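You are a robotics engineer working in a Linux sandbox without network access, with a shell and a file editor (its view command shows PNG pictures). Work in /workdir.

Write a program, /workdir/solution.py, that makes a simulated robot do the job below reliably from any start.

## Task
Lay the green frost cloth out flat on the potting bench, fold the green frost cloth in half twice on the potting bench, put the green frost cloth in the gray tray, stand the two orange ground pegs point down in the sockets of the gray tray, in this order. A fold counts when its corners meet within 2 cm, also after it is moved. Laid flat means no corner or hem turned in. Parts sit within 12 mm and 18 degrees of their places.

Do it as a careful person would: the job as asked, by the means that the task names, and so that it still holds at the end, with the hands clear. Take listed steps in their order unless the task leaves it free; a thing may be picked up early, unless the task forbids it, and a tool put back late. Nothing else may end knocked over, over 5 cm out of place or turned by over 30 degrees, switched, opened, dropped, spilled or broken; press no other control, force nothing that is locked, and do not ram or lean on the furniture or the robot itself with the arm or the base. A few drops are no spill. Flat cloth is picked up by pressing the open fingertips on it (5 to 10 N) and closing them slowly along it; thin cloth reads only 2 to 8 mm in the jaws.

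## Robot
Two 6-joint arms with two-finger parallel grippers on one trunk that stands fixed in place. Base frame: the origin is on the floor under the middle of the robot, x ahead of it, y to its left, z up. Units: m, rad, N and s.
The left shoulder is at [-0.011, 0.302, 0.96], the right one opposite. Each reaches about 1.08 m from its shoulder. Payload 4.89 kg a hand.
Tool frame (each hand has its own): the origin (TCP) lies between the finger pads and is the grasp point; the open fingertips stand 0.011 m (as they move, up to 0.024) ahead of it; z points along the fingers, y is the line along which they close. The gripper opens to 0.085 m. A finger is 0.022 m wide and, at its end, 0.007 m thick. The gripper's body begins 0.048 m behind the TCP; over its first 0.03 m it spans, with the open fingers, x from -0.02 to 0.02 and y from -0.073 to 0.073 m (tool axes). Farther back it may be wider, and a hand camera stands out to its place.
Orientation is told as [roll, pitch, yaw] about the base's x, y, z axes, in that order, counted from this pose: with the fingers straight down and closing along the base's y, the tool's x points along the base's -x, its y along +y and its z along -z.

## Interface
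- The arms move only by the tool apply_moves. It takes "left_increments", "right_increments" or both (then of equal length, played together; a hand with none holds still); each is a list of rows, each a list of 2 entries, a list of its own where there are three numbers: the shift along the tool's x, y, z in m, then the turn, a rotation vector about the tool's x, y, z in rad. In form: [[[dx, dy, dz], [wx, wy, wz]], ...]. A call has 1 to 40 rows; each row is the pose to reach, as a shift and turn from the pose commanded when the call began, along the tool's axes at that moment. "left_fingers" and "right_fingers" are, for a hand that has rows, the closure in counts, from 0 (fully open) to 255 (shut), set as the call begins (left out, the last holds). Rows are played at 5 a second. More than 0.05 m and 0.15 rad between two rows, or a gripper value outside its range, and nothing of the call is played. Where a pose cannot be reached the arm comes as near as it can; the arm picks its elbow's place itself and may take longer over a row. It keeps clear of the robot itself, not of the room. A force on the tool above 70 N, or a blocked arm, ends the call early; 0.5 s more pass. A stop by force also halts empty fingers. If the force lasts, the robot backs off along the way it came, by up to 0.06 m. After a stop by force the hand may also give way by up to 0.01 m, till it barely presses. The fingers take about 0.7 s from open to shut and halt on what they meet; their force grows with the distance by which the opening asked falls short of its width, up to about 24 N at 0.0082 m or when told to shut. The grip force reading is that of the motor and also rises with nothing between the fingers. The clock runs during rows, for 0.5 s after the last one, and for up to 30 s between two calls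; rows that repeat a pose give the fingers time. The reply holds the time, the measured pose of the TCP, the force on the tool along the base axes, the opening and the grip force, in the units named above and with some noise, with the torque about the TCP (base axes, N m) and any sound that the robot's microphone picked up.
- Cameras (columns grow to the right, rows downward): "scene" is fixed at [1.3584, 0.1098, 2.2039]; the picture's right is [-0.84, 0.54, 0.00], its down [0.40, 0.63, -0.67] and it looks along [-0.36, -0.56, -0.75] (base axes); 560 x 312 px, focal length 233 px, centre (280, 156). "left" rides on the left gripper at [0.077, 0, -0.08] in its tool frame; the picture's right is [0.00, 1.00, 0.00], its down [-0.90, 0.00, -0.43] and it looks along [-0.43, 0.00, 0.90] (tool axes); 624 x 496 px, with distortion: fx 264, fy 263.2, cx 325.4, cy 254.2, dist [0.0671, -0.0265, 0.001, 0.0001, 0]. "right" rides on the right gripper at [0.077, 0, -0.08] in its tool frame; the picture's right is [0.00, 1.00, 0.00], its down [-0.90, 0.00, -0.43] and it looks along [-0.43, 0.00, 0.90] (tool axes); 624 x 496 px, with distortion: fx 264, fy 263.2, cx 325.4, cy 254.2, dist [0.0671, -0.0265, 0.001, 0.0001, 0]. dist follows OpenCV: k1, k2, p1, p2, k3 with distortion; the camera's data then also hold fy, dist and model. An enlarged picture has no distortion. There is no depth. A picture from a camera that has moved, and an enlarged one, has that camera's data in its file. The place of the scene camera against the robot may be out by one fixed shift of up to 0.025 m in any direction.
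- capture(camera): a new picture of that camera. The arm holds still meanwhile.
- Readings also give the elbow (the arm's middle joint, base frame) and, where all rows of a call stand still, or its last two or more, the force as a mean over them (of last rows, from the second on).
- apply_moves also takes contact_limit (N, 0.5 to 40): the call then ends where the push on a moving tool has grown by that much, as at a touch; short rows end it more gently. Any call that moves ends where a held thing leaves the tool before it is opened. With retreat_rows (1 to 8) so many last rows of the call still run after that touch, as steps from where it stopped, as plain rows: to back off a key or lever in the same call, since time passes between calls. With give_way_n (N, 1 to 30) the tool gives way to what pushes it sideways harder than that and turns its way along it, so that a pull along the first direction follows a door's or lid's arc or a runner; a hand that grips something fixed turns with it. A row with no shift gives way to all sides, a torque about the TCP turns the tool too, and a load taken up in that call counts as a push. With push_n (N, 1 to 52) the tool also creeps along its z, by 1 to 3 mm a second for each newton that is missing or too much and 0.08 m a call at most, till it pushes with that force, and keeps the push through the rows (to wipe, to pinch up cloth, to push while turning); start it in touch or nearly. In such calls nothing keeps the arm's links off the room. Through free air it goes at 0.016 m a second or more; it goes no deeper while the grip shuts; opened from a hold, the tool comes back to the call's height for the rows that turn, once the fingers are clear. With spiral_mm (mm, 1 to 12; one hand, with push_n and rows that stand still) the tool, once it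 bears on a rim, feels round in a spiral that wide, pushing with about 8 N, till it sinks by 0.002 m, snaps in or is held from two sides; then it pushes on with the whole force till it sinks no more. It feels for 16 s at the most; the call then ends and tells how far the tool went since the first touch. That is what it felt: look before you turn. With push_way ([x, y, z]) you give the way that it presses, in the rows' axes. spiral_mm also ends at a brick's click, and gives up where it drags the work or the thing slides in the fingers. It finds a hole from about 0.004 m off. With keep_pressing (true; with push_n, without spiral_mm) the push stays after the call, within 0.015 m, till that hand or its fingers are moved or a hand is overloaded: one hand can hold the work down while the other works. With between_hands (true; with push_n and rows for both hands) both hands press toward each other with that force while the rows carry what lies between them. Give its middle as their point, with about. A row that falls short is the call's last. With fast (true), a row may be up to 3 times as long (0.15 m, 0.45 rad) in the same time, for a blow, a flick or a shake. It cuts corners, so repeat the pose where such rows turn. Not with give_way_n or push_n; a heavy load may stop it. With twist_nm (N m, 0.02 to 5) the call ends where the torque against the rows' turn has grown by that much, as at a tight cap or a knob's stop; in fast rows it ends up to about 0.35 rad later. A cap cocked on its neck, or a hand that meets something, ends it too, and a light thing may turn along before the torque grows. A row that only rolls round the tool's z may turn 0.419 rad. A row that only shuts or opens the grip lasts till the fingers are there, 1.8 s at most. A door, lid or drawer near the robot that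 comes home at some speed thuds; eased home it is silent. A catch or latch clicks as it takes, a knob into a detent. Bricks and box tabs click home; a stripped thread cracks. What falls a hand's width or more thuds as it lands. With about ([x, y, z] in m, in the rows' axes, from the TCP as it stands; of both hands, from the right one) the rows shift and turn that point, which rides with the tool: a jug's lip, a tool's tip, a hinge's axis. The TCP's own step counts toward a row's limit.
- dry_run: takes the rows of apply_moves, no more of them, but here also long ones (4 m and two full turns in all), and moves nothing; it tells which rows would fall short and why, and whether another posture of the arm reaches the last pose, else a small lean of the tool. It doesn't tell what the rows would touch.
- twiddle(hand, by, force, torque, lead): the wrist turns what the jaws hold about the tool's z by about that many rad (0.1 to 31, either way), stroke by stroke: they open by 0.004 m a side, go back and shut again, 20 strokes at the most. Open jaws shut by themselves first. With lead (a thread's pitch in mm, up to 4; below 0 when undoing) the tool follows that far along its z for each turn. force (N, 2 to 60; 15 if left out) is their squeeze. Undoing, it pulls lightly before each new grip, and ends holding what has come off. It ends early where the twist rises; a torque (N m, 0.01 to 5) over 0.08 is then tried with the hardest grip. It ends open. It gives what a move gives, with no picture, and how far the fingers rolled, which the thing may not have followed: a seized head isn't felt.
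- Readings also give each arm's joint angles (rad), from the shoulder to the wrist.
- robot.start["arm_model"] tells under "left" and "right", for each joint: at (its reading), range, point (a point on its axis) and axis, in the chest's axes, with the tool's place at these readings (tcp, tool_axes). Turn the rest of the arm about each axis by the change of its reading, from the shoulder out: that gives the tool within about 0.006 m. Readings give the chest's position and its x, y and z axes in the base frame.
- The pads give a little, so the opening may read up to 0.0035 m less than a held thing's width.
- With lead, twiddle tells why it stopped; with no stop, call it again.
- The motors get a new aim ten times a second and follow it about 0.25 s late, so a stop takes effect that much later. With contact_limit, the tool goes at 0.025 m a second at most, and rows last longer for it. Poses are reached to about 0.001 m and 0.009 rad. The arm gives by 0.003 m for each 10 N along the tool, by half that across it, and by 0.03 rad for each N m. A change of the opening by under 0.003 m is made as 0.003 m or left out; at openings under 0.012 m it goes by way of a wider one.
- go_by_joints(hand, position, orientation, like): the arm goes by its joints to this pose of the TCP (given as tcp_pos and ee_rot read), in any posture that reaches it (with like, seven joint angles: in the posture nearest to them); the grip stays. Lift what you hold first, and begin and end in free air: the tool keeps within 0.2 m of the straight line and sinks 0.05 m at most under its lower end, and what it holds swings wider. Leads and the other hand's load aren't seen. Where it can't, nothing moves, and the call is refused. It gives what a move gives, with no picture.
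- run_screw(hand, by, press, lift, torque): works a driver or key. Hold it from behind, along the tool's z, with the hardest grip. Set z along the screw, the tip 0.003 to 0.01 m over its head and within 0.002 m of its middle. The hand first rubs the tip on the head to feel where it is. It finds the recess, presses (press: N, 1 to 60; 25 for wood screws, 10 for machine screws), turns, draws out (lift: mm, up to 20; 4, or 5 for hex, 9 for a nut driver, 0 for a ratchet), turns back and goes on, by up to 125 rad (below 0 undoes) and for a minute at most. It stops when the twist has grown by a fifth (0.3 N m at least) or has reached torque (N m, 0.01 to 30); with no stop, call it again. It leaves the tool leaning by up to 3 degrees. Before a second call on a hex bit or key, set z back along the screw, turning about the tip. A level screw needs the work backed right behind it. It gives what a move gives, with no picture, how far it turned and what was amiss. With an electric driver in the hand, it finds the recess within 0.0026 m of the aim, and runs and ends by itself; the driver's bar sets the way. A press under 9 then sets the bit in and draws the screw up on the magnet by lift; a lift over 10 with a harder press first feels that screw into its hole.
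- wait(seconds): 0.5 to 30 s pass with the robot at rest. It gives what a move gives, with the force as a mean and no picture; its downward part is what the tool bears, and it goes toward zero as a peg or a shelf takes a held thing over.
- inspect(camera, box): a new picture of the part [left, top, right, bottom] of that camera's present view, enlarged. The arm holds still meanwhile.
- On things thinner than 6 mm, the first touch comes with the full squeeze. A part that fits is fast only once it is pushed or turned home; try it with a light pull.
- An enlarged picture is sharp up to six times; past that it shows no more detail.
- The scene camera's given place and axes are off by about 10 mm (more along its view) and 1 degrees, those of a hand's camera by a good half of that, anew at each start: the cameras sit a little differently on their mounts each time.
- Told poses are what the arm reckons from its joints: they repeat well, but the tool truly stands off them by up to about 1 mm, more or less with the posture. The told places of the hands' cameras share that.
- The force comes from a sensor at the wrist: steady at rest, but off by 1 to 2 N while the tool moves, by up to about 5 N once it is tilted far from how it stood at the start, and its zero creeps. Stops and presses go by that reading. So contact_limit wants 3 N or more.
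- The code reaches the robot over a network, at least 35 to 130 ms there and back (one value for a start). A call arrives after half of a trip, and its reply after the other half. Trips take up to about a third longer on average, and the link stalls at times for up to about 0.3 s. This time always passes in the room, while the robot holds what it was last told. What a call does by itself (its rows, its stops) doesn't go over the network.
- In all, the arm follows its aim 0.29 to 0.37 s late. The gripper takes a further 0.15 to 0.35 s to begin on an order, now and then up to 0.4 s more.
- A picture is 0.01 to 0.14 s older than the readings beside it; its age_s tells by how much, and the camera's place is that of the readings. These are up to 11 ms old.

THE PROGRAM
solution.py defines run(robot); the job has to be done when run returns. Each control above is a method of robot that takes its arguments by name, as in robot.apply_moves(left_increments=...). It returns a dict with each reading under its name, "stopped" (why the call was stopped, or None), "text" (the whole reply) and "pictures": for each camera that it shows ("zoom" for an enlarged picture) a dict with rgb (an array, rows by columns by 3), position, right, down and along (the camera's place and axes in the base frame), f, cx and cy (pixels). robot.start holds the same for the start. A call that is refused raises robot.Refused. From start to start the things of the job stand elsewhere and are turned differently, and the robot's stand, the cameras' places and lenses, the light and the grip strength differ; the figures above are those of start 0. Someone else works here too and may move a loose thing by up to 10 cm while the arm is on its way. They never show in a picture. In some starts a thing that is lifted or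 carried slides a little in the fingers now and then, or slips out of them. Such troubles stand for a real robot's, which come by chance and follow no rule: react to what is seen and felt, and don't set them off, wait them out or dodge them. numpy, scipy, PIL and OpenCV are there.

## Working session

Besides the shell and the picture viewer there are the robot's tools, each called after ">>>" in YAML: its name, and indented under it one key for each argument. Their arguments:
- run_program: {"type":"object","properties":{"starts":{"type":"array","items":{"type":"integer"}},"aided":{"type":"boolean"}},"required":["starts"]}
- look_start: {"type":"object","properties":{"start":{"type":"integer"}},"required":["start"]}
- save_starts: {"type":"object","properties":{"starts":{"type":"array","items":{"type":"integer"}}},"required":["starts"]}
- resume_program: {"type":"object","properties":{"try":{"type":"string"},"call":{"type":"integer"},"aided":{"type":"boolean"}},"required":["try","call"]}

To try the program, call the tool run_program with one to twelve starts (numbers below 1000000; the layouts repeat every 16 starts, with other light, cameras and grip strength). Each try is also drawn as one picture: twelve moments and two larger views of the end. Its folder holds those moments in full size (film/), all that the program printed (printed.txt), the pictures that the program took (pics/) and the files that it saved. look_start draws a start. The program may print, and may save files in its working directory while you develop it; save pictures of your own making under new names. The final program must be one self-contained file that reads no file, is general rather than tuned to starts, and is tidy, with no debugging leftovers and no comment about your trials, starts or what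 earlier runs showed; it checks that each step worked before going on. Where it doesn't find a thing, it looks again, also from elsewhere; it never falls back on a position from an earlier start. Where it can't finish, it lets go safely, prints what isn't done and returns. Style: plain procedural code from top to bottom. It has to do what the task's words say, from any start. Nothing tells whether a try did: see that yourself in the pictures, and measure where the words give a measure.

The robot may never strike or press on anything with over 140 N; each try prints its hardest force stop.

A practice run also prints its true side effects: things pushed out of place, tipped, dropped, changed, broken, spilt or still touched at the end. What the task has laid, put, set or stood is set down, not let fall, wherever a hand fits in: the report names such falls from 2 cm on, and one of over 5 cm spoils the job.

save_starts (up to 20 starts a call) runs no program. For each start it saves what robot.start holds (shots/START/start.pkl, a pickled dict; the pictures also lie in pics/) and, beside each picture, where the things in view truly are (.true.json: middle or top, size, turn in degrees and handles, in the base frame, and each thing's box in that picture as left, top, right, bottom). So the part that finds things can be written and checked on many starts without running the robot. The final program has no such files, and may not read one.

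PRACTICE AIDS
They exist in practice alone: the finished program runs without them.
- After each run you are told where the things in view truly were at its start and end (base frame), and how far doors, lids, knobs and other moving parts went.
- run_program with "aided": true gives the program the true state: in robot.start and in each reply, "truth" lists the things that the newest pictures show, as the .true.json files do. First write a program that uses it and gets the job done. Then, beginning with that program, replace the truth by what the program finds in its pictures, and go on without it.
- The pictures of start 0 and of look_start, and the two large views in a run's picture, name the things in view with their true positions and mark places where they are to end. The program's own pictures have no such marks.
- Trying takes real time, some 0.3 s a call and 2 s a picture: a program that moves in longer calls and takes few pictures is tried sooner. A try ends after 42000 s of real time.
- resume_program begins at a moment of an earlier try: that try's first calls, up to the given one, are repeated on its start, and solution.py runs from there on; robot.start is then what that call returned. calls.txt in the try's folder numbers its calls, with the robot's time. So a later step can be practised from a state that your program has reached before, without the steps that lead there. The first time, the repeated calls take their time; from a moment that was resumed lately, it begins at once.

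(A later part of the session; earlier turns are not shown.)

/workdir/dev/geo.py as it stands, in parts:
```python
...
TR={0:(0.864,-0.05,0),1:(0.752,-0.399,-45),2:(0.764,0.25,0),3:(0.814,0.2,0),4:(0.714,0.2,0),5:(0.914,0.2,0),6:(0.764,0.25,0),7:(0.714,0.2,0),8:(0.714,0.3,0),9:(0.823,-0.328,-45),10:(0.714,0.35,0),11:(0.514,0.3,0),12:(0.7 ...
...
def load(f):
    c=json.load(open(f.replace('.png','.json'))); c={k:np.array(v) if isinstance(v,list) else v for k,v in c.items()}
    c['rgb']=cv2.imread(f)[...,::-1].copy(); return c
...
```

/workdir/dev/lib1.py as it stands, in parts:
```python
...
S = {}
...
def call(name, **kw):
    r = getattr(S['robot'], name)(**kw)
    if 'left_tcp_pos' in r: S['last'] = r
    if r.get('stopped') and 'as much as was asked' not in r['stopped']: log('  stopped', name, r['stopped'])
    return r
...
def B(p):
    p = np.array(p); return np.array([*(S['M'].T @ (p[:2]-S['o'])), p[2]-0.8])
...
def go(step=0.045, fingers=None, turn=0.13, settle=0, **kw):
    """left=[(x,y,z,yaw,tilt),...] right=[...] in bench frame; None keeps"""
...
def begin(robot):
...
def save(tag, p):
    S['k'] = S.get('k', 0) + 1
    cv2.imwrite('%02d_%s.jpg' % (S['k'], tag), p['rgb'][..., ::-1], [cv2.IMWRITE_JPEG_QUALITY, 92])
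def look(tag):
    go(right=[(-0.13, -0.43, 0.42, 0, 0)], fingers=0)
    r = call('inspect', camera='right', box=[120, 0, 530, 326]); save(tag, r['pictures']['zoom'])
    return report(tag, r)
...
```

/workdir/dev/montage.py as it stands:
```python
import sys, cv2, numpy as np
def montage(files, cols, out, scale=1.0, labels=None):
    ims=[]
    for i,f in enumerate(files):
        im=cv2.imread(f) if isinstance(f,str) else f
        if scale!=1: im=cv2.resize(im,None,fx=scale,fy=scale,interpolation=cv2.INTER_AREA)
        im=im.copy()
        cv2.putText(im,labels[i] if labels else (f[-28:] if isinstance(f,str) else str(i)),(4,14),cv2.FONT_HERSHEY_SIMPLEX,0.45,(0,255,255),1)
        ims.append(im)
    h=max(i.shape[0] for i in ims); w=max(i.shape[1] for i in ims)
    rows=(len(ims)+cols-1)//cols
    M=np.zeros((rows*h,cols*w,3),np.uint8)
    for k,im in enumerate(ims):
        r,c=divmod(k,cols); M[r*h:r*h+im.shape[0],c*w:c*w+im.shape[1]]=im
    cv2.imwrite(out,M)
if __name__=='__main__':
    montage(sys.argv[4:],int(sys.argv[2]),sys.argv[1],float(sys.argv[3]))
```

View /workdir/dev/m.png

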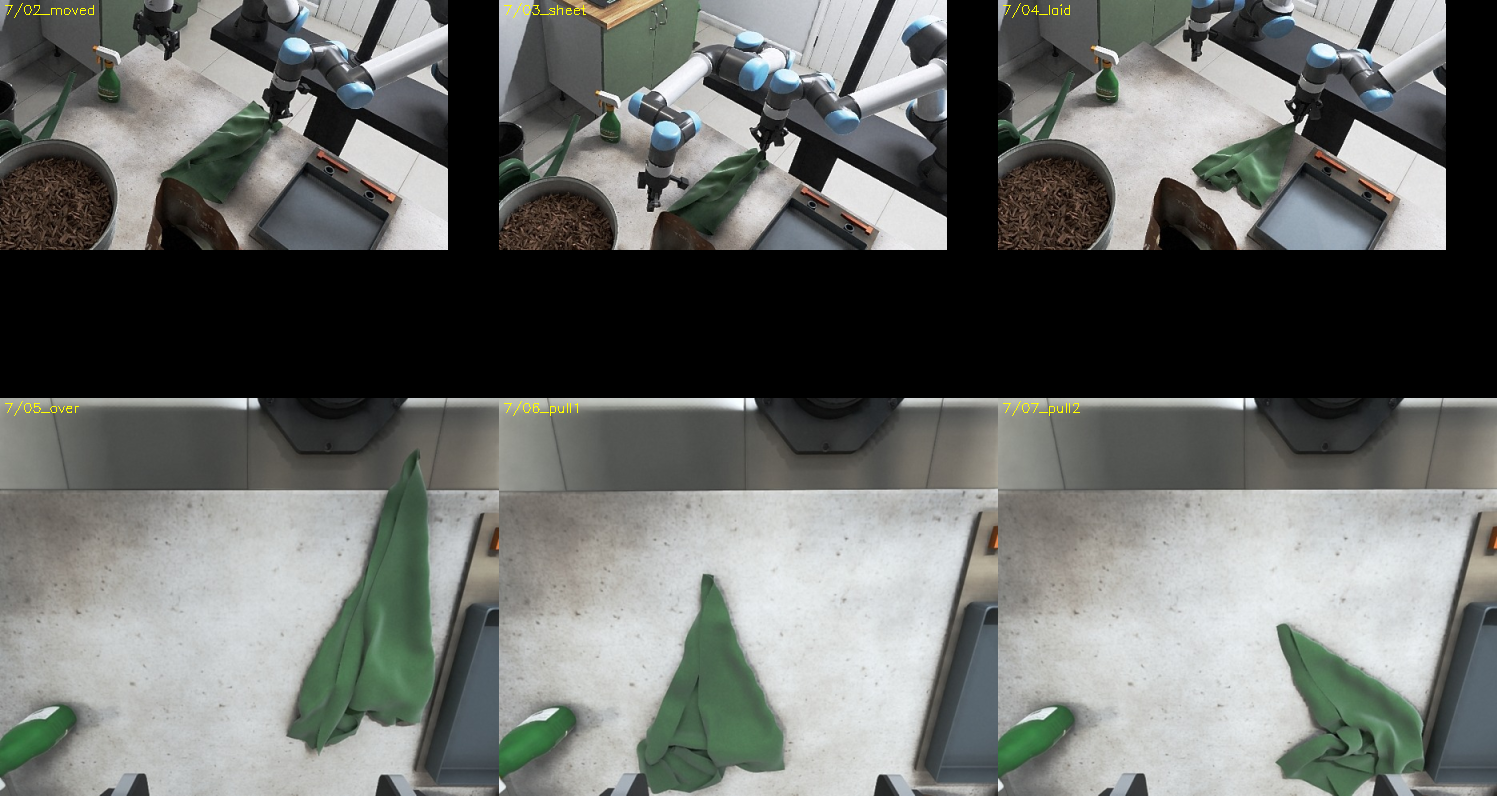

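```bash
cd /workdir; python3 -c "import cv2,scipy,numpy;print(cv2.__version__,scipy.__version__,numpy.__version__,hasattr(cv2,'SIFT_create'))"
python3 - <<'E'
import pickle,numpy as np
for n in range(16):
    s=pickle.load(open(f'/workdir/shots/{n}/start.pkl','rb'))
    print(n,s['left_tcp_pos'],s['right_tcp_pos'],s['left_ee_rot'],s['right_ee_rot'],[round(s['pictures'][h]['f']) for h in ('left','right','scene')],s['pictures']['left']['rgb'].shape[:2], s['chest position'])
    if n in(0,5):
        for h in('left','right'):
            p=s['pictures'][h]; print('   ',np.round(np.array(p['position'])-s[h+'_tcp_pos'],3),np.round(p['along'],2))
print(s['arm_model']['right'] if 'arm_model' in s else None)
E
cat > dev/e9.py <<'E'
def snap():
    for h in ('left', 'right'): call('capture', camera=h)
def run(robot):
    begin(robot)
    a = S['a']
    go(left=[(*B([0.5, 0.25, 1.27]), -a, 0)], right=[(*B([0.5, -0.3, 1.27]), -a, 0)], fingers=0, settle=1); snap()
    for l, r in (((-0.2, 0.05, 0.3, 0, 0), (-0.13, -0.5, 0.42, 0, 0)),
                 ((-0.22, 0.05, 0.22, 1.1, 0), (-0.1, -0.5, 0.3, 1.1, 0.1)),
                 ((-0.22, 0.05, 0.24, 0, 0.4), (-0.1, -0.5, 0.28, 0, -0.35)),
                 ((-0.22, 0.05, 0.2, -1.1, 0), (-0.1, -0.5, 0.26, -1.1, 0.1))):
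        go(left=[l], right=[r], settle=1); snap()
    go(left=[(-0.2, 0.15, 0.35, 0, 0)])
    look('start')
E
cat dev/lib1.py dev/e9.py > solution.py
```

```text
4.12.0 1.16.1 2.3.5 True
0 [0.4737, 0.0148, 1.1029] [0.4837, -0.5673, 1.1393] [0.0, 0.0, 0.0] [0.0, -0.002, -0.002] [264, 264, 233] (496, 624) [-0.0001, 0.0, 0.96]
    [-0.078  0.001  0.081] [ 0.43 -0.   -0.9 ]
    [-0.078 -0.001  0.08 ] [ 0.43 -0.   -0.9 ]
1 [0.4746, -0.0146, 1.1119] [0.4081, -0.4974, 1.1388] [-0.002, -0.002, 0.0] [0.0, 0.002, 0.002] [264, 264, 307] (496, 624) [-0.0001, 0.0, 0.96]
2 [0.5093, 0.2337, 1.1278] [0.5319, -0.1777, 1.0846] [-0.002, 0.0, 0.0] [0.0, 0.0, -0.002] [264, 264, 269] (496, 624) [-0.0001, -0.0001, 0.9601]
3 [0.5452, 0.1283, 1.1572] [0.6014, -0.3187, 1.1024] [0.0, -0.002, 0.0] [0.0, 0.0, 0.0] [264, 264, 299] (496, 624) [-0.0, -0.0001, 0.96]
4 [0.5461, 0.1246, 1.1296] [0.6225, -0.4088, 1.1406] [0.0, 0.002, 0.0] [0.0, 0.0, 0.0] [264, 264, 204] (496, 624) [0.0001, 0.0, 0.9601]
5 [0.5379, 0.1575, 1.099] [0.6205, -0.2938, 1.1412] [0.0, 0.0, 0.0] [0.0, 0.0, 0.0] [264, 264, 232] (496, 624) [-0.0, -0.0, 0.9599]
    [-0.078  0.     0.081] [ 0.43 -0.   -0.9 ]
    [-0.076 -0.001  0.08 ] [ 0.43 -0.   -0.9 ]
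6 [0.6086, 0.3119, 1.0682] [0.5708, -0.2545, 1.1679] [0.0, 0.0, 0.0] [0.0, 0.0, 0.0] [264, 264, 305] (496, 624) [0.0, 0.0, 0.9603]
7 [0.5468, 0.1236, 1.0824] [0.6638, -0.2909, 1.0637] [0.0, 0.0, 0.0] [0.0, 0.0, 0.0] [264, 264, 293] (496, 624) [0.0001, 0.0001, 0.9601]
8 [0.5021, 0.2497, 1.1677] [0.5465, -0.125, 1.0711] [0.0, -0.002, 0.0] [0.0, 0.0, 0.0] [264, 264, 395] (496, 624) [0.0, -0.0001, 0.9601]
9 [0.4732, -0.0272, 1.1583] [0.395, -0.5455, 1.1074] [0.0, 0.0, 0.0] [0.0, 0.0, 0.0] [264, 264, 284] (496, 624) [0.0, -0.0001, 0.96]
10 [0.5338, 0.3452, 1.1243] [0.5307, -0.1801, 1.1057] [0.0, 0.0, 0.0] [0.002, -0.002, 0.0] [264, 264, 306] (496, 624) [-0.0001, 0.0001, 0.9599]
11 [0.5689, 0.3365, 1.1581] [0.5293, -0.1847, 1.0906] [0.0, 0.0, 0.0] [0.0, 0.0, 0.0] [264, 264, 318] (496, 624) [0.0002, 0.0, 0.96]
12 [0.4942, 0.2643, 1.1487] [0.5335, -0.1724, 1.0741] [0.0, 0.0, 0.0] [0.0, 0.0, 0.0] [264, 264, 336] (496, 624) [-0.0, -0.0001, 0.96]
13 [0.5376, 0.1586, 1.1358] [0.4992, -0.2545, 1.1724] [0.0, 0.0, 0.0] [0.0, 0.0, 0.0] [264, 264, 246] (496, 624) [-0.0001, 0.0001, 0.9599]
14 [0.5262, 0.1952, 1.1039] [0.4918, -0.2688, 1.1478] [0.0, -0.001, 0.0] [0.0, 0.0, 0.0] [264, 264, 204] (496, 624) [0.0, -0.0001, 0.96]
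15 [0.5333, 0.1738, 1.1063] [0.6273, -0.2595, 1.1296] [0.0, 0.0, -0.002] [0.0, 0.002, 0.0] [264, 264, 316] (496, 624) [0.0001, 0.0001, 0.9599]
{'at': [0.04643, 0.19548, 0.0, 1.38823, 1.58232, 1.56992, 0.04677], 'range': [[-2.96706, 2.96706], [-1.65806, 1.95477], [0.0, 0.0], [0.03491, 2.86234], [-1.15192, 4.76475], [-2.96706, 2.96706], [-3.05433, 3.05433]], 'point': [[0.06, -0.42, 0.0], [0.0536, -0.2822, 0.0], [0.0536, -0.2822, 0.0], [0.1422, -0.4092, 0.4169], [0.5337, -0.3909, 0.4118], [0.5278, -0.2641, 0.4118], [0.6275, -0.2594, 0.3117]], 'axis': [[0.0, 0.0, 1.0], [-0.0465, 0.9989, 0.0], [0.0, 0.0, 0.0], [-0.0465, 0.9989, 0.0], [0.0465, -0.9989, 0.0], [-0.9989, -0.0465, 0.0015], [-0.0016, 0.0008, -1.0]], 'slides': [False, False, False, False, False, False, False], 'tcp': [0.6273, -0.2592, 0.1696], 'tool_axes': [[-1.0, 0.0003, 0.0016], [0.0003, 1.0, 0.0008], [-0.0016, 0.0008, -1.0]]}
```

>>> run_program:
  starts: [0,1,2,3,5,6,9,10,11,12,13,14]
  aided: true

```text
start 0: the program ran to its end; ended at 21 s after 18 calls; force stops 0; side effects: none; picture: runs/010_start0/film.png
truly, at the start (base frame, m): green frost cloth middle [0.709, -0.462, 0.825], its own corners [[0.666, -0.348, 0.801], [0.603, -0.456, 0.816], [0.807, -0.57, 0.801], [0.782, -0.418, 0.804]], 20% lying open; potting bench top [1.11, 0.11, 0.8], turned -90.0 degrees; gray tray top [0.864, -0.05, 0.817], turned -90.0 degrees; orange ground peg middle [0.637, 0.018, 0.82], turned 180.0 degrees; orange ground peg middle [0.637, -0.118, 0.82], turned 0.0 degrees
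truly, at the end (base frame, m): green frost cloth middle [0.709, -0.462, 0.825], its own corners [[0.666, -0.348, 0.801], [0.603, -0.456, 0.816], [0.807, -0.57, 0.801], [0.782, -0.418, 0.804]], 20% lying open; potting bench top [1.11, 0.11, 0.8], turned -90.0 degrees; gray tray top [0.864, -0.05, 0.817], turned -90.0 degrees; orange ground peg middle [0.637, 0.018, 0.82], turned 180.0 degrees; orange ground peg middle [0.637, -0.118, 0.82], turned 0.0 degrees; frost kit board middle [0.812, -0.05, 0.806], turned -90.0 degrees; gray tray middle [0.851, -0.05, 0.838], turned -90.0 degrees; potting scoop middle [0.864, 0.268, 0.821], turned -93.0 degrees; ball of twine middle [0.972, 0.19, 0.835], turned -89.0 degrees
truly, parts that move: small spray bottle trigger turns from 0 (shut) to 20 (open) degrees: -0 at the start, -0 to -0 on the way, -0 at the end

start 1: the program ran to its end; ended at 21 s after 18 calls; force stops 0; side effects: none; picture: runs/010_start1/film.png
truly, at the start (base frame, m): green frost cloth middle [0.34, -0.665, 0.82], its own corners [[0.395, -0.575, 0.801], [0.279, -0.554, 0.814], [0.28, -0.793, 0.806], [0.451, -0.769, 0.801]], 28% lying open; potting bench top [1.04, -0.459, 0.8], turned -135.0 degrees; gray tray top [0.752, -0.399, 0.817], turned -135.0 degrees; orange ground peg middle [0.64, -0.19, 0.82], turned 135.0 degrees; orange ground peg middle [0.544, -0.286, 0.82], turned -45.0 degrees
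truly, at the end (base frame, m): green frost cloth middle [0.34, -0.665, 0.82], its own corners [[0.395, -0.575, 0.801], [0.279, -0.554, 0.814], [0.28, -0.793, 0.806], [0.451, -0.769, 0.801]], 28% lying open; potting bench top [1.04, -0.459, 0.8], turned -135.0 degrees; gray tray top [0.752, -0.399, 0.817], turned -135.0 degrees; orange ground peg middle [0.64, -0.19, 0.82], turned 135.0 degrees; orange ground peg middle [0.544, -0.286, 0.82], turned -45.0 degrees; frost kit board middle [0.716, -0.362, 0.806], turned -135.0 degrees; gray tray middle [0.743, -0.389, 0.838], turned -135.0 degrees; potting scoop middle [0.938, -0.187, 0.821], turned -143.0 degrees; ball of twine middle [0.981, -0.308, 0.835], turned -136.0 degrees
truly, parts that move: small spray bottle trigger turns from 0 (shut) to 20 (open) degrees: -0 at the start, -0 to -0 on the way, -0 at the end

start 2: the program ran to its end; ended at 18 s after 18 calls; force stops 0; side effects: none; picture: runs/010_start2/film.png
truly, at the start (base frame, m): green frost cloth middle [0.59, -0.19, 0.827], its own corners [[0.567, -0.079, 0.801], [0.491, -0.189, 0.806], [0.673, -0.289, 0.801], [0.718, -0.173, 0.801]], 21% lying open; potting bench top [1.01, 0.41, 0.8], turned -90.0 degrees; gray tray top [0.764, 0.25, 0.817], turned -90.0 degrees; orange ground peg middle [0.537, 0.318, 0.82], turned 180.0 degrees; orange ground peg middle [0.537, 0.182, 0.82], turned 0.0 degrees; frost kit board middle [0.712, 0.25, 0.806], turned -90.0 degrees; gray tray middle [0.751, 0.25, 0.838], turned -90.0 degrees
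truly, at the end (base frame, m): green frost cloth middle [0.59, -0.19, 0.827], its own corners [[0.567, -0.079, 0.801], [0.491, -0.189, 0.806], [0.673, -0.289, 0.801], [0.718, -0.173, 0.801]], 21% lying open; potting bench top [1.01, 0.41, 0.8], turned -90.0 degrees; gray tray top [0.764, 0.25, 0.817], turned -90.0 degrees; orange ground peg middle [0.537, 0.318, 0.82], turned 180.0 degrees; orange ground peg middle [0.537, 0.182, 0.82], turned 0.0 degrees; frost kit board middle [0.712, 0.25, 0.806], turned -90.0 degrees; gray tray middle [0.751, 0.25, 0.838], turned -90.0 degrees; potting scoop middle [0.749, 0.57, 0.821], turned -102.0 degrees
truly, parts that move: small spray bottle trigger turns from 0 (shut) to 20 (open) degrees: -0 at the start, -0 to -0 on the way, -0 at the end

start 3: the program ran to its end; ended at 18 s after 18 calls; force stops 0; side effects: none; picture: runs/010_start3/film.png
truly, at the start (base frame, m): green frost cloth middle [0.739, -0.207, 0.825], its own corners [[0.725, -0.098, 0.801], [0.624, -0.178, 0.813], [0.799, -0.301, 0.801], [0.792, -0.153, 0.851]], 21% lying open; potting bench top [1.06, 0.36, 0.8], turned -90.0 degrees; gray tray top [0.814, 0.2, 0.817], turned -90.0 degrees; orange ground peg middle [0.587, 0.268, 0.82], turned 180.0 degrees; orange ground peg middle [0.587, 0.132, 0.82], turned 0.0 degrees; frost kit board middle [0.762, 0.2, 0.806], turned -90.0 degrees; gray tray middle [0.801, 0.2, 0.838], turned -90.0 degrees; small spray bottle middle [0.87, -0.585, 0.912], turned 110.0 degrees
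truly, at the end (base frame, m): green frost cloth middle [0.739, -0.207, 0.825], its own corners [[0.725, -0.098, 0.801], [0.624, -0.178, 0.813], [0.799, -0.301, 0.801], [0.792, -0.153, 0.851]], 21% lying open; gray tray top [0.814, 0.2, 0.817], turned -90.0 degrees; orange ground peg middle [0.587, 0.268, 0.82], turned 180.0 degrees; orange ground peg middle [0.587, 0.132, 0.82], turned 0.0 degrees; frost kit board middle [0.762, 0.2, 0.806], turned -90.0 degrees; gray tray middle [0.801, 0.2, 0.838], turned -90.0 degrees; potting scoop middle [0.798, 0.531, 0.821], turned -96.0 degrees; ball of twine middle [0.922, 0.435, 0.835], turned -99.0 degrees
truly, parts that move: small spray bottle trigger turns from 0 (shut) to 20 (open) degrees: -0 at the start, -0 to -0 on the way, -0 at the end

start 5: the program ran to its end; ended at 19 s after 18 calls; force stops 0; side effects: none; picture: runs/010_start5/film.png
truly, at the start (base frame, m): green frost cloth middle [0.781, -0.205, 0.826], its own corners [[0.776, -0.092, 0.801], [0.669, -0.17, 0.813], [0.824, -0.338, 0.801], [0.79, -0.154, 0.869]], 18% lying open; potting bench top [1.16, 0.36, 0.8], turned -90.0 degrees; gray tray top [0.914, 0.2, 0.817], turned -90.0 degrees; orange ground peg middle [0.687, 0.268, 0.82], turned 180.0 degrees; orange ground peg middle [0.687, 0.132, 0.82], turned 0.0 degrees; frost kit board middle [0.862, 0.2, 0.806], turned -90.0 degrees
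truly, at the end (base frame, m): green frost cloth middle [0.781, -0.205, 0.826], its own corners [[0.776, -0.092, 0.801], [0.669, -0.17, 0.813], [0.824, -0.338, 0.801], [0.79, -0.154, 0.869]], 18% lying open; gray tray top [0.914, 0.2, 0.817], turned -90.0 degrees; orange ground peg middle [0.687, 0.268, 0.82], turned 180.0 degrees; orange ground peg middle [0.687, 0.132, 0.82], turned 0.0 degrees; frost kit board middle [0.862, 0.2, 0.806], turned -90.0 degrees; gray tray middle [0.901, 0.2, 0.838], turned -90.0 degrees; potting scoop middle [0.923, 0.543, 0.821], turned -87.0 degrees
truly, parts that move: small spray bottle trigger turns from 0 (shut) to 20 (open) degrees: -0 at the start, -0 to -0 on the way, -0 at the end

start 6: the program ran to its end; ended at 20 s after 18 calls; force stops 0; side effects: none; picture: runs/010_start6/film.png
truly, at the start (base frame, m): green frost cloth middle [0.686, -0.13, 0.829], its own corners [[0.658, -0.032, 0.801], [0.579, -0.116, 0.82], [0.772, -0.239, 0.808], [0.672, -0.075, 0.857]], 18% lying open; potting bench top [1.01, 0.41, 0.8], turned -90.0 degrees; gray tray top [0.764, 0.25, 0.817], turned -90.0 degrees; orange ground peg middle [0.537, 0.318, 0.82], turned 180.0 degrees; orange ground peg middle [0.537, 0.182, 0.82], turned 0.0 degrees; frost kit board middle [0.712, 0.25, 0.806], turned -90.0 degrees; gray tray middle [0.751, 0.25, 0.838], turned -90.0 degrees; potting scoop middle [0.764, 0.534, 0.821], turned -99.0 degrees; ball of twine middle [0.885, 0.48, 0.835], turned -90.0 degrees; small spray bottle trigger middle [0.83, -0.564, 0.98], turned to -0.0 degrees (shut 0.0, open 20.0)
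truly, at the end (base frame, m): green frost cloth middle [0.686, -0.13, 0.829], its own corners [[0.658, -0.032, 0.801], [0.579, -0.116, 0.82], [0.772, -0.239, 0.808], [0.672, -0.075, 0.857]], 18% lying open; gray tray top [0.764, 0.25, 0.817], turned -90.0 degrees; orange ground peg middle [0.537, 0.318, 0.82], turned 180.0 degrees; orange ground peg middle [0.537, 0.182, 0.82], turned 0.0 degrees; frost kit board middle [0.712, 0.25, 0.806], turned -90.0 degrees; gray tray middle [0.751, 0.25, 0.838], turned -90.0 degrees; potting scoop middle [0.764, 0.534, 0.821], turned -99.0 degrees
truly, parts that move: small spray bottle trigger turns from 0 (shut) to 20 (open) degrees: -0 at the start, -0 to -0 on the way, -0 at the end

start 9: the program ran to its end; ended at 22 s after 18 calls; force stops 0; side effects: none; picture: runs/010_start9/film.png
truly, at the start (base frame, m): green frost cloth middle [0.403, -0.529, 0.823], its own corners [[0.45, -0.435, 0.801], [0.331, -0.432, 0.813], [0.396, -0.646, 0.805], [0.426, -0.566, 0.842]], 21% lying open; gray tray top [0.823, -0.328, 0.817], turned -135.0 degrees; orange ground peg middle [0.711, -0.119, 0.82], turned 135.0 degrees; orange ground peg middle [0.615, -0.216, 0.82], turned -45.0 degrees; small spray bottle middle [0.308, -0.923, 0.912], turned 65.0 degrees
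truly, at the end (base frame, m): green frost cloth middle [0.403, -0.529, 0.823], its own corners [[0.45, -0.435, 0.801], [0.331, -0.432, 0.813], [0.396, -0.646, 0.805], [0.426, -0.566, 0.842]], 21% lying open; gray tray top [0.823, -0.328, 0.817], turned -135.0 degrees; orange ground peg middle [0.711, -0.119, 0.82], turned 135.0 degrees; orange ground peg middle [0.615, -0.216, 0.82], turned -45.0 degrees; frost kit board middle [0.786, -0.291, 0.806], turned -135.0 degrees; gray tray middle [0.814, -0.319, 0.838], turned -135.0 degrees; potting scoop middle [1.019, -0.108, 0.821], turned -138.0 degrees; ball of twine middle [1.058, -0.23, 0.835], turned -112.0 degrees
truly, parts that move: small spray bottle trigger turns from 0 (shut) to 20 (open) degrees: -0 at the start, -0 to -0 on the way, -0 at the end

start 10: the program ran to its end; ended at 18 s after 18 calls; force stops 0; side effects: none; picture: runs/010_start10/film.png
truly, at the start (base frame, m): green frost cloth middle [0.573, -0.053, 0.821], its own corners [[0.549, 0.065, 0.801], [0.452, -0.025, 0.818], [0.618, -0.193, 0.809], [0.622, -0.045, 0.819]], 26% lying open; potting bench top [0.96, 0.51, 0.8], turned -90.0 degrees; gray tray top [0.714, 0.35, 0.817], turned -90.0 degrees; orange ground peg middle [0.487, 0.418, 0.82], turned 180.0 degrees; orange ground peg middle [0.487, 0.282, 0.82], turned 0.0 degrees; frost kit board middle [0.662, 0.35, 0.806], turned -90.0 degrees; gray tray middle [0.701, 0.35, 0.838], turned -90.0 degrees; small spray bottle trigger middle [0.78, -0.464, 0.98], turned to -0.0 degrees (shut 0.0, open 20.0); small spray bottle middle [0.77, -0.435, 0.912], turned 110.0 degrees
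truly, at the end (base frame, m): green frost cloth middle [0.573, -0.053, 0.821], its own corners [[0.549, 0.065, 0.801], [0.452, -0.025, 0.818], [0.618, -0.193, 0.809], [0.622, -0.045, 0.819]], 26% lying open; potting bench top [0.96, 0.51, 0.8], turned -90.0 degrees; gray tray top [0.714, 0.35, 0.817], turned -90.0 degrees; orange ground peg middle [0.487, 0.418, 0.82], turned 180.0 degrees; orange ground peg middle [0.487, 0.282, 0.82], turned 0.0 degrees; frost kit board middle [0.662, 0.35, 0.806], turned -90.0 degrees; gray tray middle [0.701, 0.35, 0.838], turned -90.0 degrees; potting scoop middle [0.708, 0.683, 0.821], turned -89.0 degrees
truly, parts that move: small spray bottle trigger turns from 0 (shut) to 20 (open) degrees: -0 at the start, -0 to -0 on the way, -0 at the end

start 11: the program ran to its end; ended at 20 s after 18 calls; force stops 0; side effects: none; picture: runs/010_start11/film.png
truly, at the start (base frame, m): green frost cloth middle [0.374, -0.087, 0.828], its own corners [[0.309, 0.017, 0.801], [0.263, -0.108, 0.814], [0.476, -0.192, 0.801], [0.367, -0.023, 0.859]], 17% lying open; potting bench top [0.76, 0.46, 0.8], turned -90.0 degrees; gray tray top [0.514, 0.3, 0.817], turned -90.0 degrees; orange ground peg middle [0.287, 0.368, 0.82], turned 180.0 degrees; orange ground peg middle [0.287, 0.232, 0.82], turned 0.0 degrees; pouch top middle [0.819, 0.343, 0.927]; gray tray middle [0.501, 0.3, 0.838], turned -90.0 degrees; small spray bottle middle [0.57, -0.485, 0.912], turned 110.0 degrees; mycorrhizae pouch middle [0.759, 0.378, 0.854], turned -121.0 degrees; frost kit board middle [0.462, 0.3, 0.806], turned -90.0 degrees; ball of twine middle [0.612, 0.514, 0.835], turned -90.0 degrees; potting scoop middle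 [0.5, 0.57, 0.821], turned -80.0 degrees
truly, at the end (base frame, m): green frost cloth middle [0.374, -0.087, 0.828], its own corners [[0.309, 0.017, 0.801], [0.263, -0.108, 0.814], [0.476, -0.192, 0.801], [0.367, -0.023, 0.859]], 17% lying open; potting bench top [0.76, 0.46, 0.8], turned -90.0 degrees; gray tray top [0.514, 0.3, 0.817], turned -90.0 degrees; orange ground peg middle [0.287, 0.368, 0.82], turned 180.0 degrees; orange ground peg middle [0.287, 0.232, 0.82], turned 0.0 degrees; frost kit board middle [0.462, 0.3, 0.806], turned -90.0 degrees; potting scoop middle [0.5, 0.57, 0.821], turned -80.0 degrees; gray tray middle [0.501, 0.3, 0.838], turned -90.0 degrees; ball of twine middle [0.612, 0.514, 0.835], turned -90.0 degrees
truly, parts that move: small spray bottle trigger turns from 0 (shut) to 20 (open) degrees: -0 at the start, -0 to -0 on the way, -0 at the end

start 12: the program ran to its end; ended at 18 s after 18 calls; force stops 0; side effects: none; picture: runs/010_start12/film.png
truly, at the start (base frame, m): green frost cloth middle [0.622, -0.069, 0.825], its own corners [[0.585, 0.034, 0.801], [0.511, -0.071, 0.818], [0.69, -0.206, 0.803], [0.616, -0.005, 0.852]], 19% lying open; potting bench top [0.96, 0.46, 0.8], turned -90.0 degrees; gray tray top [0.714, 0.3, 0.817], turned -90.0 degrees; orange ground peg middle [0.487, 0.368, 0.82], turned 180.0 degrees; orange ground peg middle [0.487, 0.232, 0.82], turned 0.0 degrees; frost kit board middle [0.662, 0.3, 0.806], turned -90.0 degrees; gray tray middle [0.701, 0.3, 0.838], turned -90.0 degrees; small spray bottle middle [0.77, -0.485, 0.912], turned 110.0 degrees
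truly, at the end (base frame, m): green frost cloth middle [0.622, -0.069, 0.825], its own corners [[0.585, 0.034, 0.801], [0.511, -0.071, 0.818], [0.69, -0.206, 0.803], [0.616, -0.005, 0.852]], 19% lying open; potting bench top [0.96, 0.46, 0.8], turned -90.0 degrees; gray tray top [0.714, 0.3, 0.817], turned -90.0 degrees; orange ground peg middle [0.487, 0.368, 0.82], turned 180.0 degrees; orange ground peg middle [0.487, 0.232, 0.82], turned 0.0 degrees; frost kit board middle [0.662, 0.3, 0.806], turned -90.0 degrees; gray tray middle [0.701, 0.3, 0.838], turned -90.0 degrees; potting scoop middle [0.727, 0.588, 0.821], turned -92.0 degrees
truly, parts that move: small spray bottle trigger turns from 0 (shut) to 20 (open) degrees: -0 at the start, -0 to -0 on the way, -0 at the end

start 13: the program ran to its end; ended at 19 s after 18 calls; force stops 0; side effects: none; picture: runs/010_start13/film.png
truly, at the start (base frame, m): green frost cloth middle [0.647, -0.227, 0.827], its own corners [[0.635, -0.117, 0.801], [0.545, -0.22, 0.812], [0.717, -0.352, 0.801], [0.654, -0.163, 0.879]], 17% lying open; potting bench top [1.06, 0.31, 0.8], turned -90.0 degrees; gray tray top [0.814, 0.15, 0.817], turned -90.0 degrees; orange ground peg middle [0.587, 0.218, 0.82], turned 180.0 degrees; orange ground peg middle [0.587, 0.082, 0.82], turned 0.0 degrees; frost kit board middle [0.762, 0.15, 0.806], turned -90.0 degrees; gray tray middle [0.801, 0.15, 0.838], turned -90.0 degrees
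truly, at the end (base frame, m): green frost cloth middle [0.647, -0.227, 0.827], its own corners [[0.635, -0.117, 0.801], [0.545, -0.22, 0.812], [0.717, -0.352, 0.801], [0.654, -0.163, 0.879]], 17% lying open; gray tray top [0.814, 0.15, 0.817], turned -90.0 degrees; orange ground peg middle [0.587, 0.218, 0.82], turned 180.0 degrees; orange ground peg middle [0.587, 0.082, 0.82], turned 0.0 degrees; frost kit board middle [0.762, 0.15, 0.806], turned -90.0 degrees; gray tray middle [0.801, 0.15, 0.838], turned -90.0 degrees; potting scoop middle [0.81, 0.482, 0.821], turned -102.0 degrees
truly, parts that move: small spray bottle trigger turns from 0 (shut) to 20 (open) degrees: -0 at the start, -0 to -0 on the way, -0 at the end

start 14: the program ran to its end; ended at 18 s after 18 calls; force stops 0; side effects: none; picture: runs/010_start14/film.png
truly, at the start (base frame, m): green frost cloth middle [0.789, -0.185, 0.828], its own corners [[0.78, -0.066, 0.801], [0.687, -0.142, 0.816], [0.849, -0.288, 0.807], [0.803, -0.12, 0.839]], 16% lying open; potting bench top [1.11, 0.41, 0.8], turned -90.0 degrees; gray tray top [0.864, 0.25, 0.817], turned -90.0 degrees; orange ground peg middle [0.637, 0.318, 0.82], turned 180.0 degrees; orange ground peg middle [0.637, 0.182, 0.82], turned 0.0 degrees; frost kit board middle [0.812, 0.25, 0.806], turned -90.0 degrees; gray tray middle [0.851, 0.25, 0.838], turned -90.0 degrees
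truly, at the end (base frame, m): green frost cloth middle [0.789, -0.185, 0.828], its own corners [[0.78, -0.066, 0.801], [0.687, -0.142, 0.816], [0.849, -0.288, 0.807], [0.803, -0.12, 0.839]], 16% lying open; potting bench top [1.11, 0.41, 0.8], turned -90.0 degrees; gray tray top [0.864, 0.25, 0.817], turned -90.0 degrees; orange ground peg middle [0.637, 0.318, 0.82], turned 180.0 degrees; orange ground peg middle [0.637, 0.182, 0.82], turned 0.0 degrees; frost kit board middle [0.812, 0.25, 0.806], turned -90.0 degrees; gray tray middle [0.851, 0.25, 0.838], turned -90.0 degrees; potting scoop middle [0.847, 0.55, 0.821], turned -94.0 degrees
truly, parts that move: small spray bottle trigger turns from 0 (shut) to 20 (open) degrees: -0 at the start, -0 to -0 on the way, -0 at the end
```

```bash
cd /workdir
ls runs/010_start1/pics | grep png | tr '\n' ' '; cat runs/010_start1/pics/002_left.json 2>/dev/null| head -c 600; cat runs/010_*/log.txt | grep -v start
python3 - <<'E'
import sys,glob; sys.path.insert(0,'dev')
from montage import montage
fs=[]
for n in (1,5):
  for h in('left','right'):
    fs+= [f for f in sorted(glob.glob(f'runs/010_start{n}/pics/*_{h}.png'))][1:]
montage(fs,5,'dev/m.png',0.5)
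E
```

```text
000_left.png 000_right.png 000_scene.png 002_left.png 003_right.png 006_left.png 007_right.png 009_left.png 010_right.png 013_left.png 014_right.png 016_left.png 017_right.png 021_zoom.png {"position": [0.422, 0.2495, 1.3513], "right": [0.0002, 1.0, -0.0019], "down": [0.9021, 0.0006, 0.4316], "along": [0.4316, -0.0017, -0.9021], "f": 264.0, "cx": 325.4, "cy": 254.2, "fy": 263.2, "dist": [0.0671, -0.0265, 0.001, 0.0001, 0], "model": "radial", "age_s": 0.128}  12.1   13   short left [-0.22   0.05   0.237] [-0.22  0.05  0.2  -1.1   0.  ]
  12.1   13   short right [-0.1   -0.5    0.276] [-0.1  -0.5   0.26 -1.1   0.1 ]
```

View /workdir/dev/m.png

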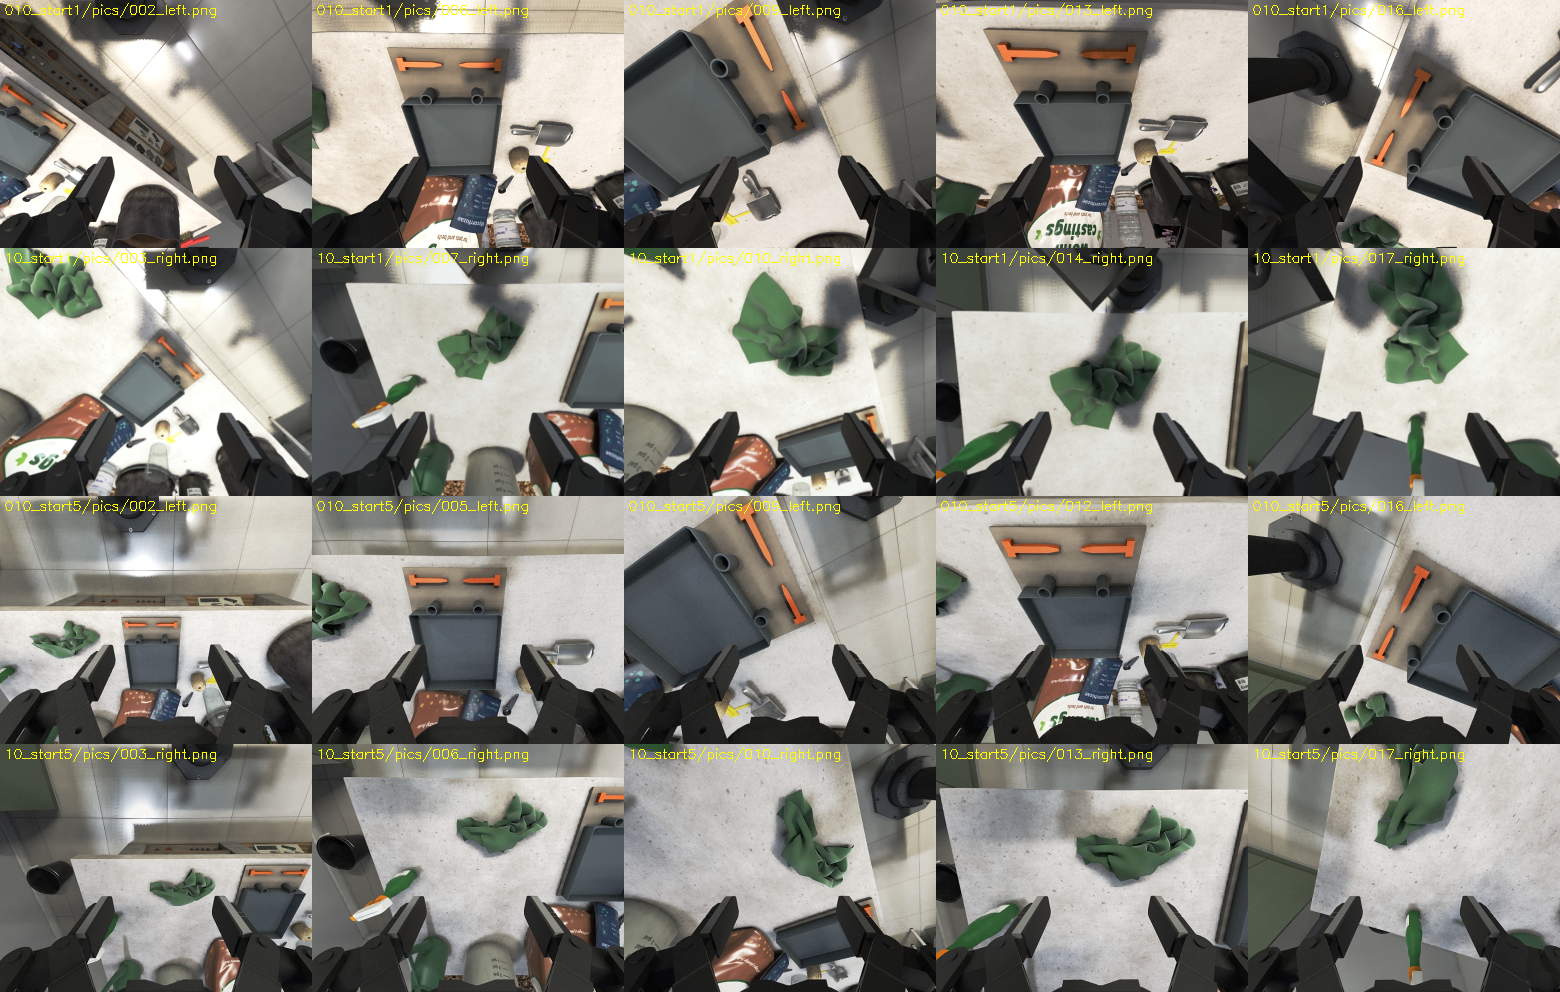

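```bash
cd /workdir; cat > dev/cal.py <<'E'
import sys,glob,json,time; sys.path.insert(0,'/workdir/dev')
import numpy as np, cv2
from geo import load, TR, Wb
from scipy.spatial.transform import Rotation as Rot
from scipy.optimize import least_squares
def cam(p, fix=np.zeros(6)):
    R = np.array([p['right'], p['down'], p['along']]).T
    return np.array(p['position']) + R @ fix[:3], R @ Rot.from_rotvec(fix[3:]).as_matrix()
def lens(p):
    return np.array([[p['f'], 0, p['cx']], [0, p.get('fy', p['f']), p['cy']], [0, 0, 1.0]]), np.array(p.get('dist', np.zeros(5)), float)
def project(p, P, fix=np.zeros(6)):
    c, R = cam(p, fix); d = (P - c) @ R; K, (k1, k2, p1, p2, k3) = lens(p)
    z = np.maximum(d[..., 2], 1e-3); x, y = np.clip(d[..., 0]/z, -1.6, 1.6), np.clip(d[..., 1]/z, -1.3, 1.3); r = x*x+y*y; s = 1+k1*r+k2*r*r+k3*r**3
    return np.stack([K[0,2]+K[0,0]*(x*s+2*p1*x*y+p2*(r+2*x*x)), K[1,2]+K[1,1]*(y*s+p1*(r+2*y*y)+2*p2*x*y)], -1)
def features(p, z=0.8):
    c, R = cam(p); px = (c[2]-z)/300; mid = c[:2] + 0.3*(c[2]-z)*R[:2, 2]/-R[2, 2]
    g = (np.mgrid[:800, :800].transpose(2, 1, 0) - 400)*px + mid
    uv = project(p, np.dstack([g, np.full((800, 800), z)])).astype(np.float32)
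    gray = cv2.remap(cv2.cvtColor(p['rgb'], cv2.COLOR_RGB2GRAY), uv, None, cv2.INTER_CUBIC)
    ok = (uv[..., 0] > 8) & (uv[..., 0] < 616) & (uv[..., 1] > 8) & (uv[..., 1] < 320)
    kp, d = cv2.SIFT_create(2500, contrastThreshold=0.008).detectAndCompute(gray, ok.astype(np.uint8))
    P = np.array([[*((np.array(k.pt)-0.25-400)*px+mid), z] for k in kp])
    r = (P-c) @ R
    return P, r/np.linalg.norm(r, axis=1)[:, None], d, np.array([k.angle for k in kp])
def calibrate(ps):
    F = [features(p) for p in ps]; pairs = []
    for i in range(len(ps)):
        for j in range(i):
            m = np.array([(a.queryIdx, a.trainIdx) for a, b in cv2.BFMatcher().knnMatch(F[i][2], F[j][2], k=2) if a.distance < 0.8*b.distance]).reshape(-1, 2).astype(int)
            m = m[(np.linalg.norm(F[i][0][m[:, 0]]-F[j][0][m[:, 1]], axis=1) < 0.07) & (np.cos(np.radians(F[i][3][m[:, 0]]-F[j][3][m[:, 1]])) > 0.9)]
            pairs.append((i, j, F[i][1][m[:, 0]], F[j][1][m[:, 1]]))
    def meet(x):
        out = []
        for i, j, a, b in pairs:
            (c, R), (d, Q) = cam(ps[i], x), cam(ps[j], x); a, b = a @ R.T, b @ Q.T
            n = np.cross(a, b); n /= np.linalg.norm(n, axis=1)[:, None]
            A, Bq = c + a*((x[6]-c[2])/a[:, 2])[:, None], d + b*((x[6]-d[2])/b[:, 2])[:, None]
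            out.append(np.column_stack([n @ (c-d), (A-Bq)[:, :2]]))
        return np.vstack(out)
    x = np.array([0, 0, 0, 0, 0, 0, 0.8])
    for s in (0.01, 0.004, 0.0015, 0.0007):
        def res(x):
            m = meet(x[:6].tolist() and x)
            return np.concatenate([m[:, 0], np.linalg.norm(m[:, 1:], axis=1), x[:6]*0.05])
        x = least_squares(res, x, loss='cauchy', f_scale=s, x_scale=0.01).x
    m = meet(x)
    return x, len(m), (abs(m[:, 0]) < 0.001).sum(), (np.linalg.norm(m[:, 1:], axis=1) < 0.0015).sum()
_cam = cam
def cam(p, fix=np.zeros(6)): return _cam(p, np.asarray(fix)[:6])
if __name__ == '__main__':
  for n in (0,1,2,3,5,6,9,10,11,12,13,14):
    for h in ('left','right'):
        ps = [load(f) for f in sorted(glob.glob(f'/workdir/runs/010_start{n}/pics/*_{h}.png'))][1:]
        t=time.time(); x,a,b,c = calibrate(ps[1:]); x2 = calibrate([ps[0],ps[2],ps[3],ps[4]])[0]
        print(n,h,(x*1000).round(1),a,b,c,'| d',((x2-x)*1000).round(1), round(time.time()-t,1))
        np.save(f'/workdir/runs/010_start{n}/fix_{h}.npy',x)
E
python3 dev/cal.py
```

```text
0 left [-3.000e-01 -5.800e+00  2.000e-01 -1.220e+01  1.100e+01  2.000e-01
  8.025e+02] 375 270 177 | d [-0.5 -1.3 -0.6 -2.6  1.4  1.7 -1.8] 1.6
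0 right [ 2.000e+00 -3.000e-01 -1.300e+00 -1.180e+01 -5.800e+00  4.000e+00
  7.992e+02] 960 867 826 | d [ 0.  -0.3 -0.1 -0.5  0.  -0.4 -0.2] 1.6
1 left [ -4.3  -1.1   3.2  -4.4  22.    3.9 799.3] 480 392 319 | d [ 1.8  0.   0.8 -1.7 -5.6  1.   3.9] 1.9
1 right [-1.50e+00 -5.90e+00  4.50e+00 -6.00e-01 -9.60e+00 -4.60e+00  7.99e+02] 386 297 265 | d [-0.2 -0.4  0.4 -0.9  0.5 -0.1  0.2] 1.4
2 left [ -1.6   3.9   8.1   1.   -3.    4.4 801.5] 796 721 648 | d [-0.1 -0.3 -0.6 -1.6  0.4  0.6  0.3] 1.5
2 right [-2.000e+00  1.600e+00  8.100e+00  1.000e+01  6.000e-01 -7.500e+00
  7.995e+02] 1306 1182 1153 | d [ 0.1 -0.1 -0.1 -0.4 -0.4  0.5 -0. ] 1.7
3 left [ 6.000e-01  4.800e+00 -2.100e+00 -2.600e+00  6.100e+00 -3.400e+00
  8.013e+02] 378 288 214 | d [ 0.4 -0.2 -0.5 -2.1 -1.6  0.7  1. ] 1.5
3 right [ -1.1   3.1   4.8  -6.3   2.   -4.4 799.4] 894 819 763 | d [ 0.2 -0.6  0.1 -1.7 -0.6  0.6  0.2] 1.6
5 left [  1.2   3.6  -5.1  -1.7   1.2   2.1 800.3] 237 171 76 | d [-0.5  0.6  4.8 -7.   1.4  2.3 19.3] 1.5
5 right [-7.000e-01  2.300e+00  1.300e+00 -1.800e+00  5.000e+00  3.600e+00
  7.997e+02] 761 692 651 | d [-0.3 -0.5 -0.3 -0.8  1.5 -2.5 -1. ] 1.6
6 left [-3.300e+00 -3.100e+00 -3.300e+00 -4.100e+00  1.170e+01  2.000e-01
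  8.017e+02] 189 121 50 | d [ 0.   0.6  1.1 -2.7 -0.4  2.5 16.9] 1.2
6 right [-8.000e-01 -9.000e-01 -5.200e+00  8.100e+00  8.400e+00  9.600e+00
  8.001e+02] 1102 982 934 | d [ 0.  -0.2 -0.2 -0.4 -0.1 -0.2 -0.4] 1.8
9 left [ -5.8   1.7   3.5   3.3  -1.6   2.1 801.6] 728 636 567 | d [ 0.4 -0.1 -0.1  0.2 -1.5  0.7 -0.5] 1.7
9 right [-7.200e+00  3.800e+00  7.900e+00  2.800e+00 -1.100e+00 -1.000e-01
  8.386e+02] 92 32 8 | d [ -1.1  -0.8  -5.5   4.   -0.5   5.6 -15.9] 1.5
10 left [ 7.000e-01  0.000e+00  5.100e+00  1.900e+00  1.670e+01 -2.700e+00
  8.022e+02] 236 180 118 | d [-0.4 -0.7  0.2  0.1  0.6  2.1 -1.5] 1.2
10 right [  2.9  -9.3  -4.8  -1.3  -4.5   4.1 800.4] 428 323 280 | d [-0.2 -0.1 -0.4  0.3  0.3  0.1 -1.3] 1.6
11 left [-4.300e+00 -1.600e+00  3.100e+00  1.040e+01  1.400e+00 -6.000e-01
  8.005e+02] 574 384 281 | d [ 0.4 -1.1  1.8 -0.9 -3.6  0.7 -1.1] 1.7
11 right [ -1.3   7.7  -6.6  -7.8   1.3 -11.9 800.2] 833 681 595 | d [-0.  -0.5 -0.3 -0.7 -0.2  1.5 -0.7] 1.8
12 left [-1.700e+00  1.200e+00  4.500e+00  1.100e+00  7.000e-01  6.300e+00
  8.307e+02] 185 101 33 | d [-1.   1.4 -3.1  1.   1.3 11.3 -8.7] 1.6
12 right [  4.8   1.1   3.1 -10.8   6.7 -13.5 800.9] 278 200 163 | d [-0.3 -0.1 -0.8  0.5  0.8  0.1 -2. ] 1.5
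13 left [ -9.   -4.2   6.    1.2   4.8 -11.8 801. ] 251 137 60 | d [ 0.5  0.5  0.6 -1.4 -2.   1.6 15.5] 1.3
13 right [-1.000e+00 -5.600e+00  8.500e+00 -5.000e-01 -1.900e+00  3.700e+00
  8.001e+02] 650 553 527 | d [-0.1 -0.3  0.1 -0.8  0.6 -1.2  0.1] 1.6
14 left [-4.700e+00  8.000e-01  4.000e-01 -5.000e+00  1.250e+01  1.600e+00
  8.017e+02] 251 167 86 | d [-0.5 -1.2 -0.9 -4.6  1.8  0.5 17.5] 1.2
14 right [-1.600e+00  3.200e+00 -3.000e-01  2.500e+00  2.900e+00  1.320e+01
  8.001e+02] 986 880 851 | d [-0.2 -0.3 -0.4 -0.3  0.6 -0.6 -1. ] 1.6
```

```bash
cd /workdir; python3 - <<'E'
import sys,glob; sys.path.insert(0,'dev')
from montage import montage
fs=[]
for n,h in ((9,'right'),(12,'left'),(6,'left')):
    fs+= [f for f in sorted(glob.glob(f'runs/010_start{n}/pics/*_{h}.png'))][2:]
montage(fs,4,'dev/m.png',0.5)
E
```

```text
(no output)
```

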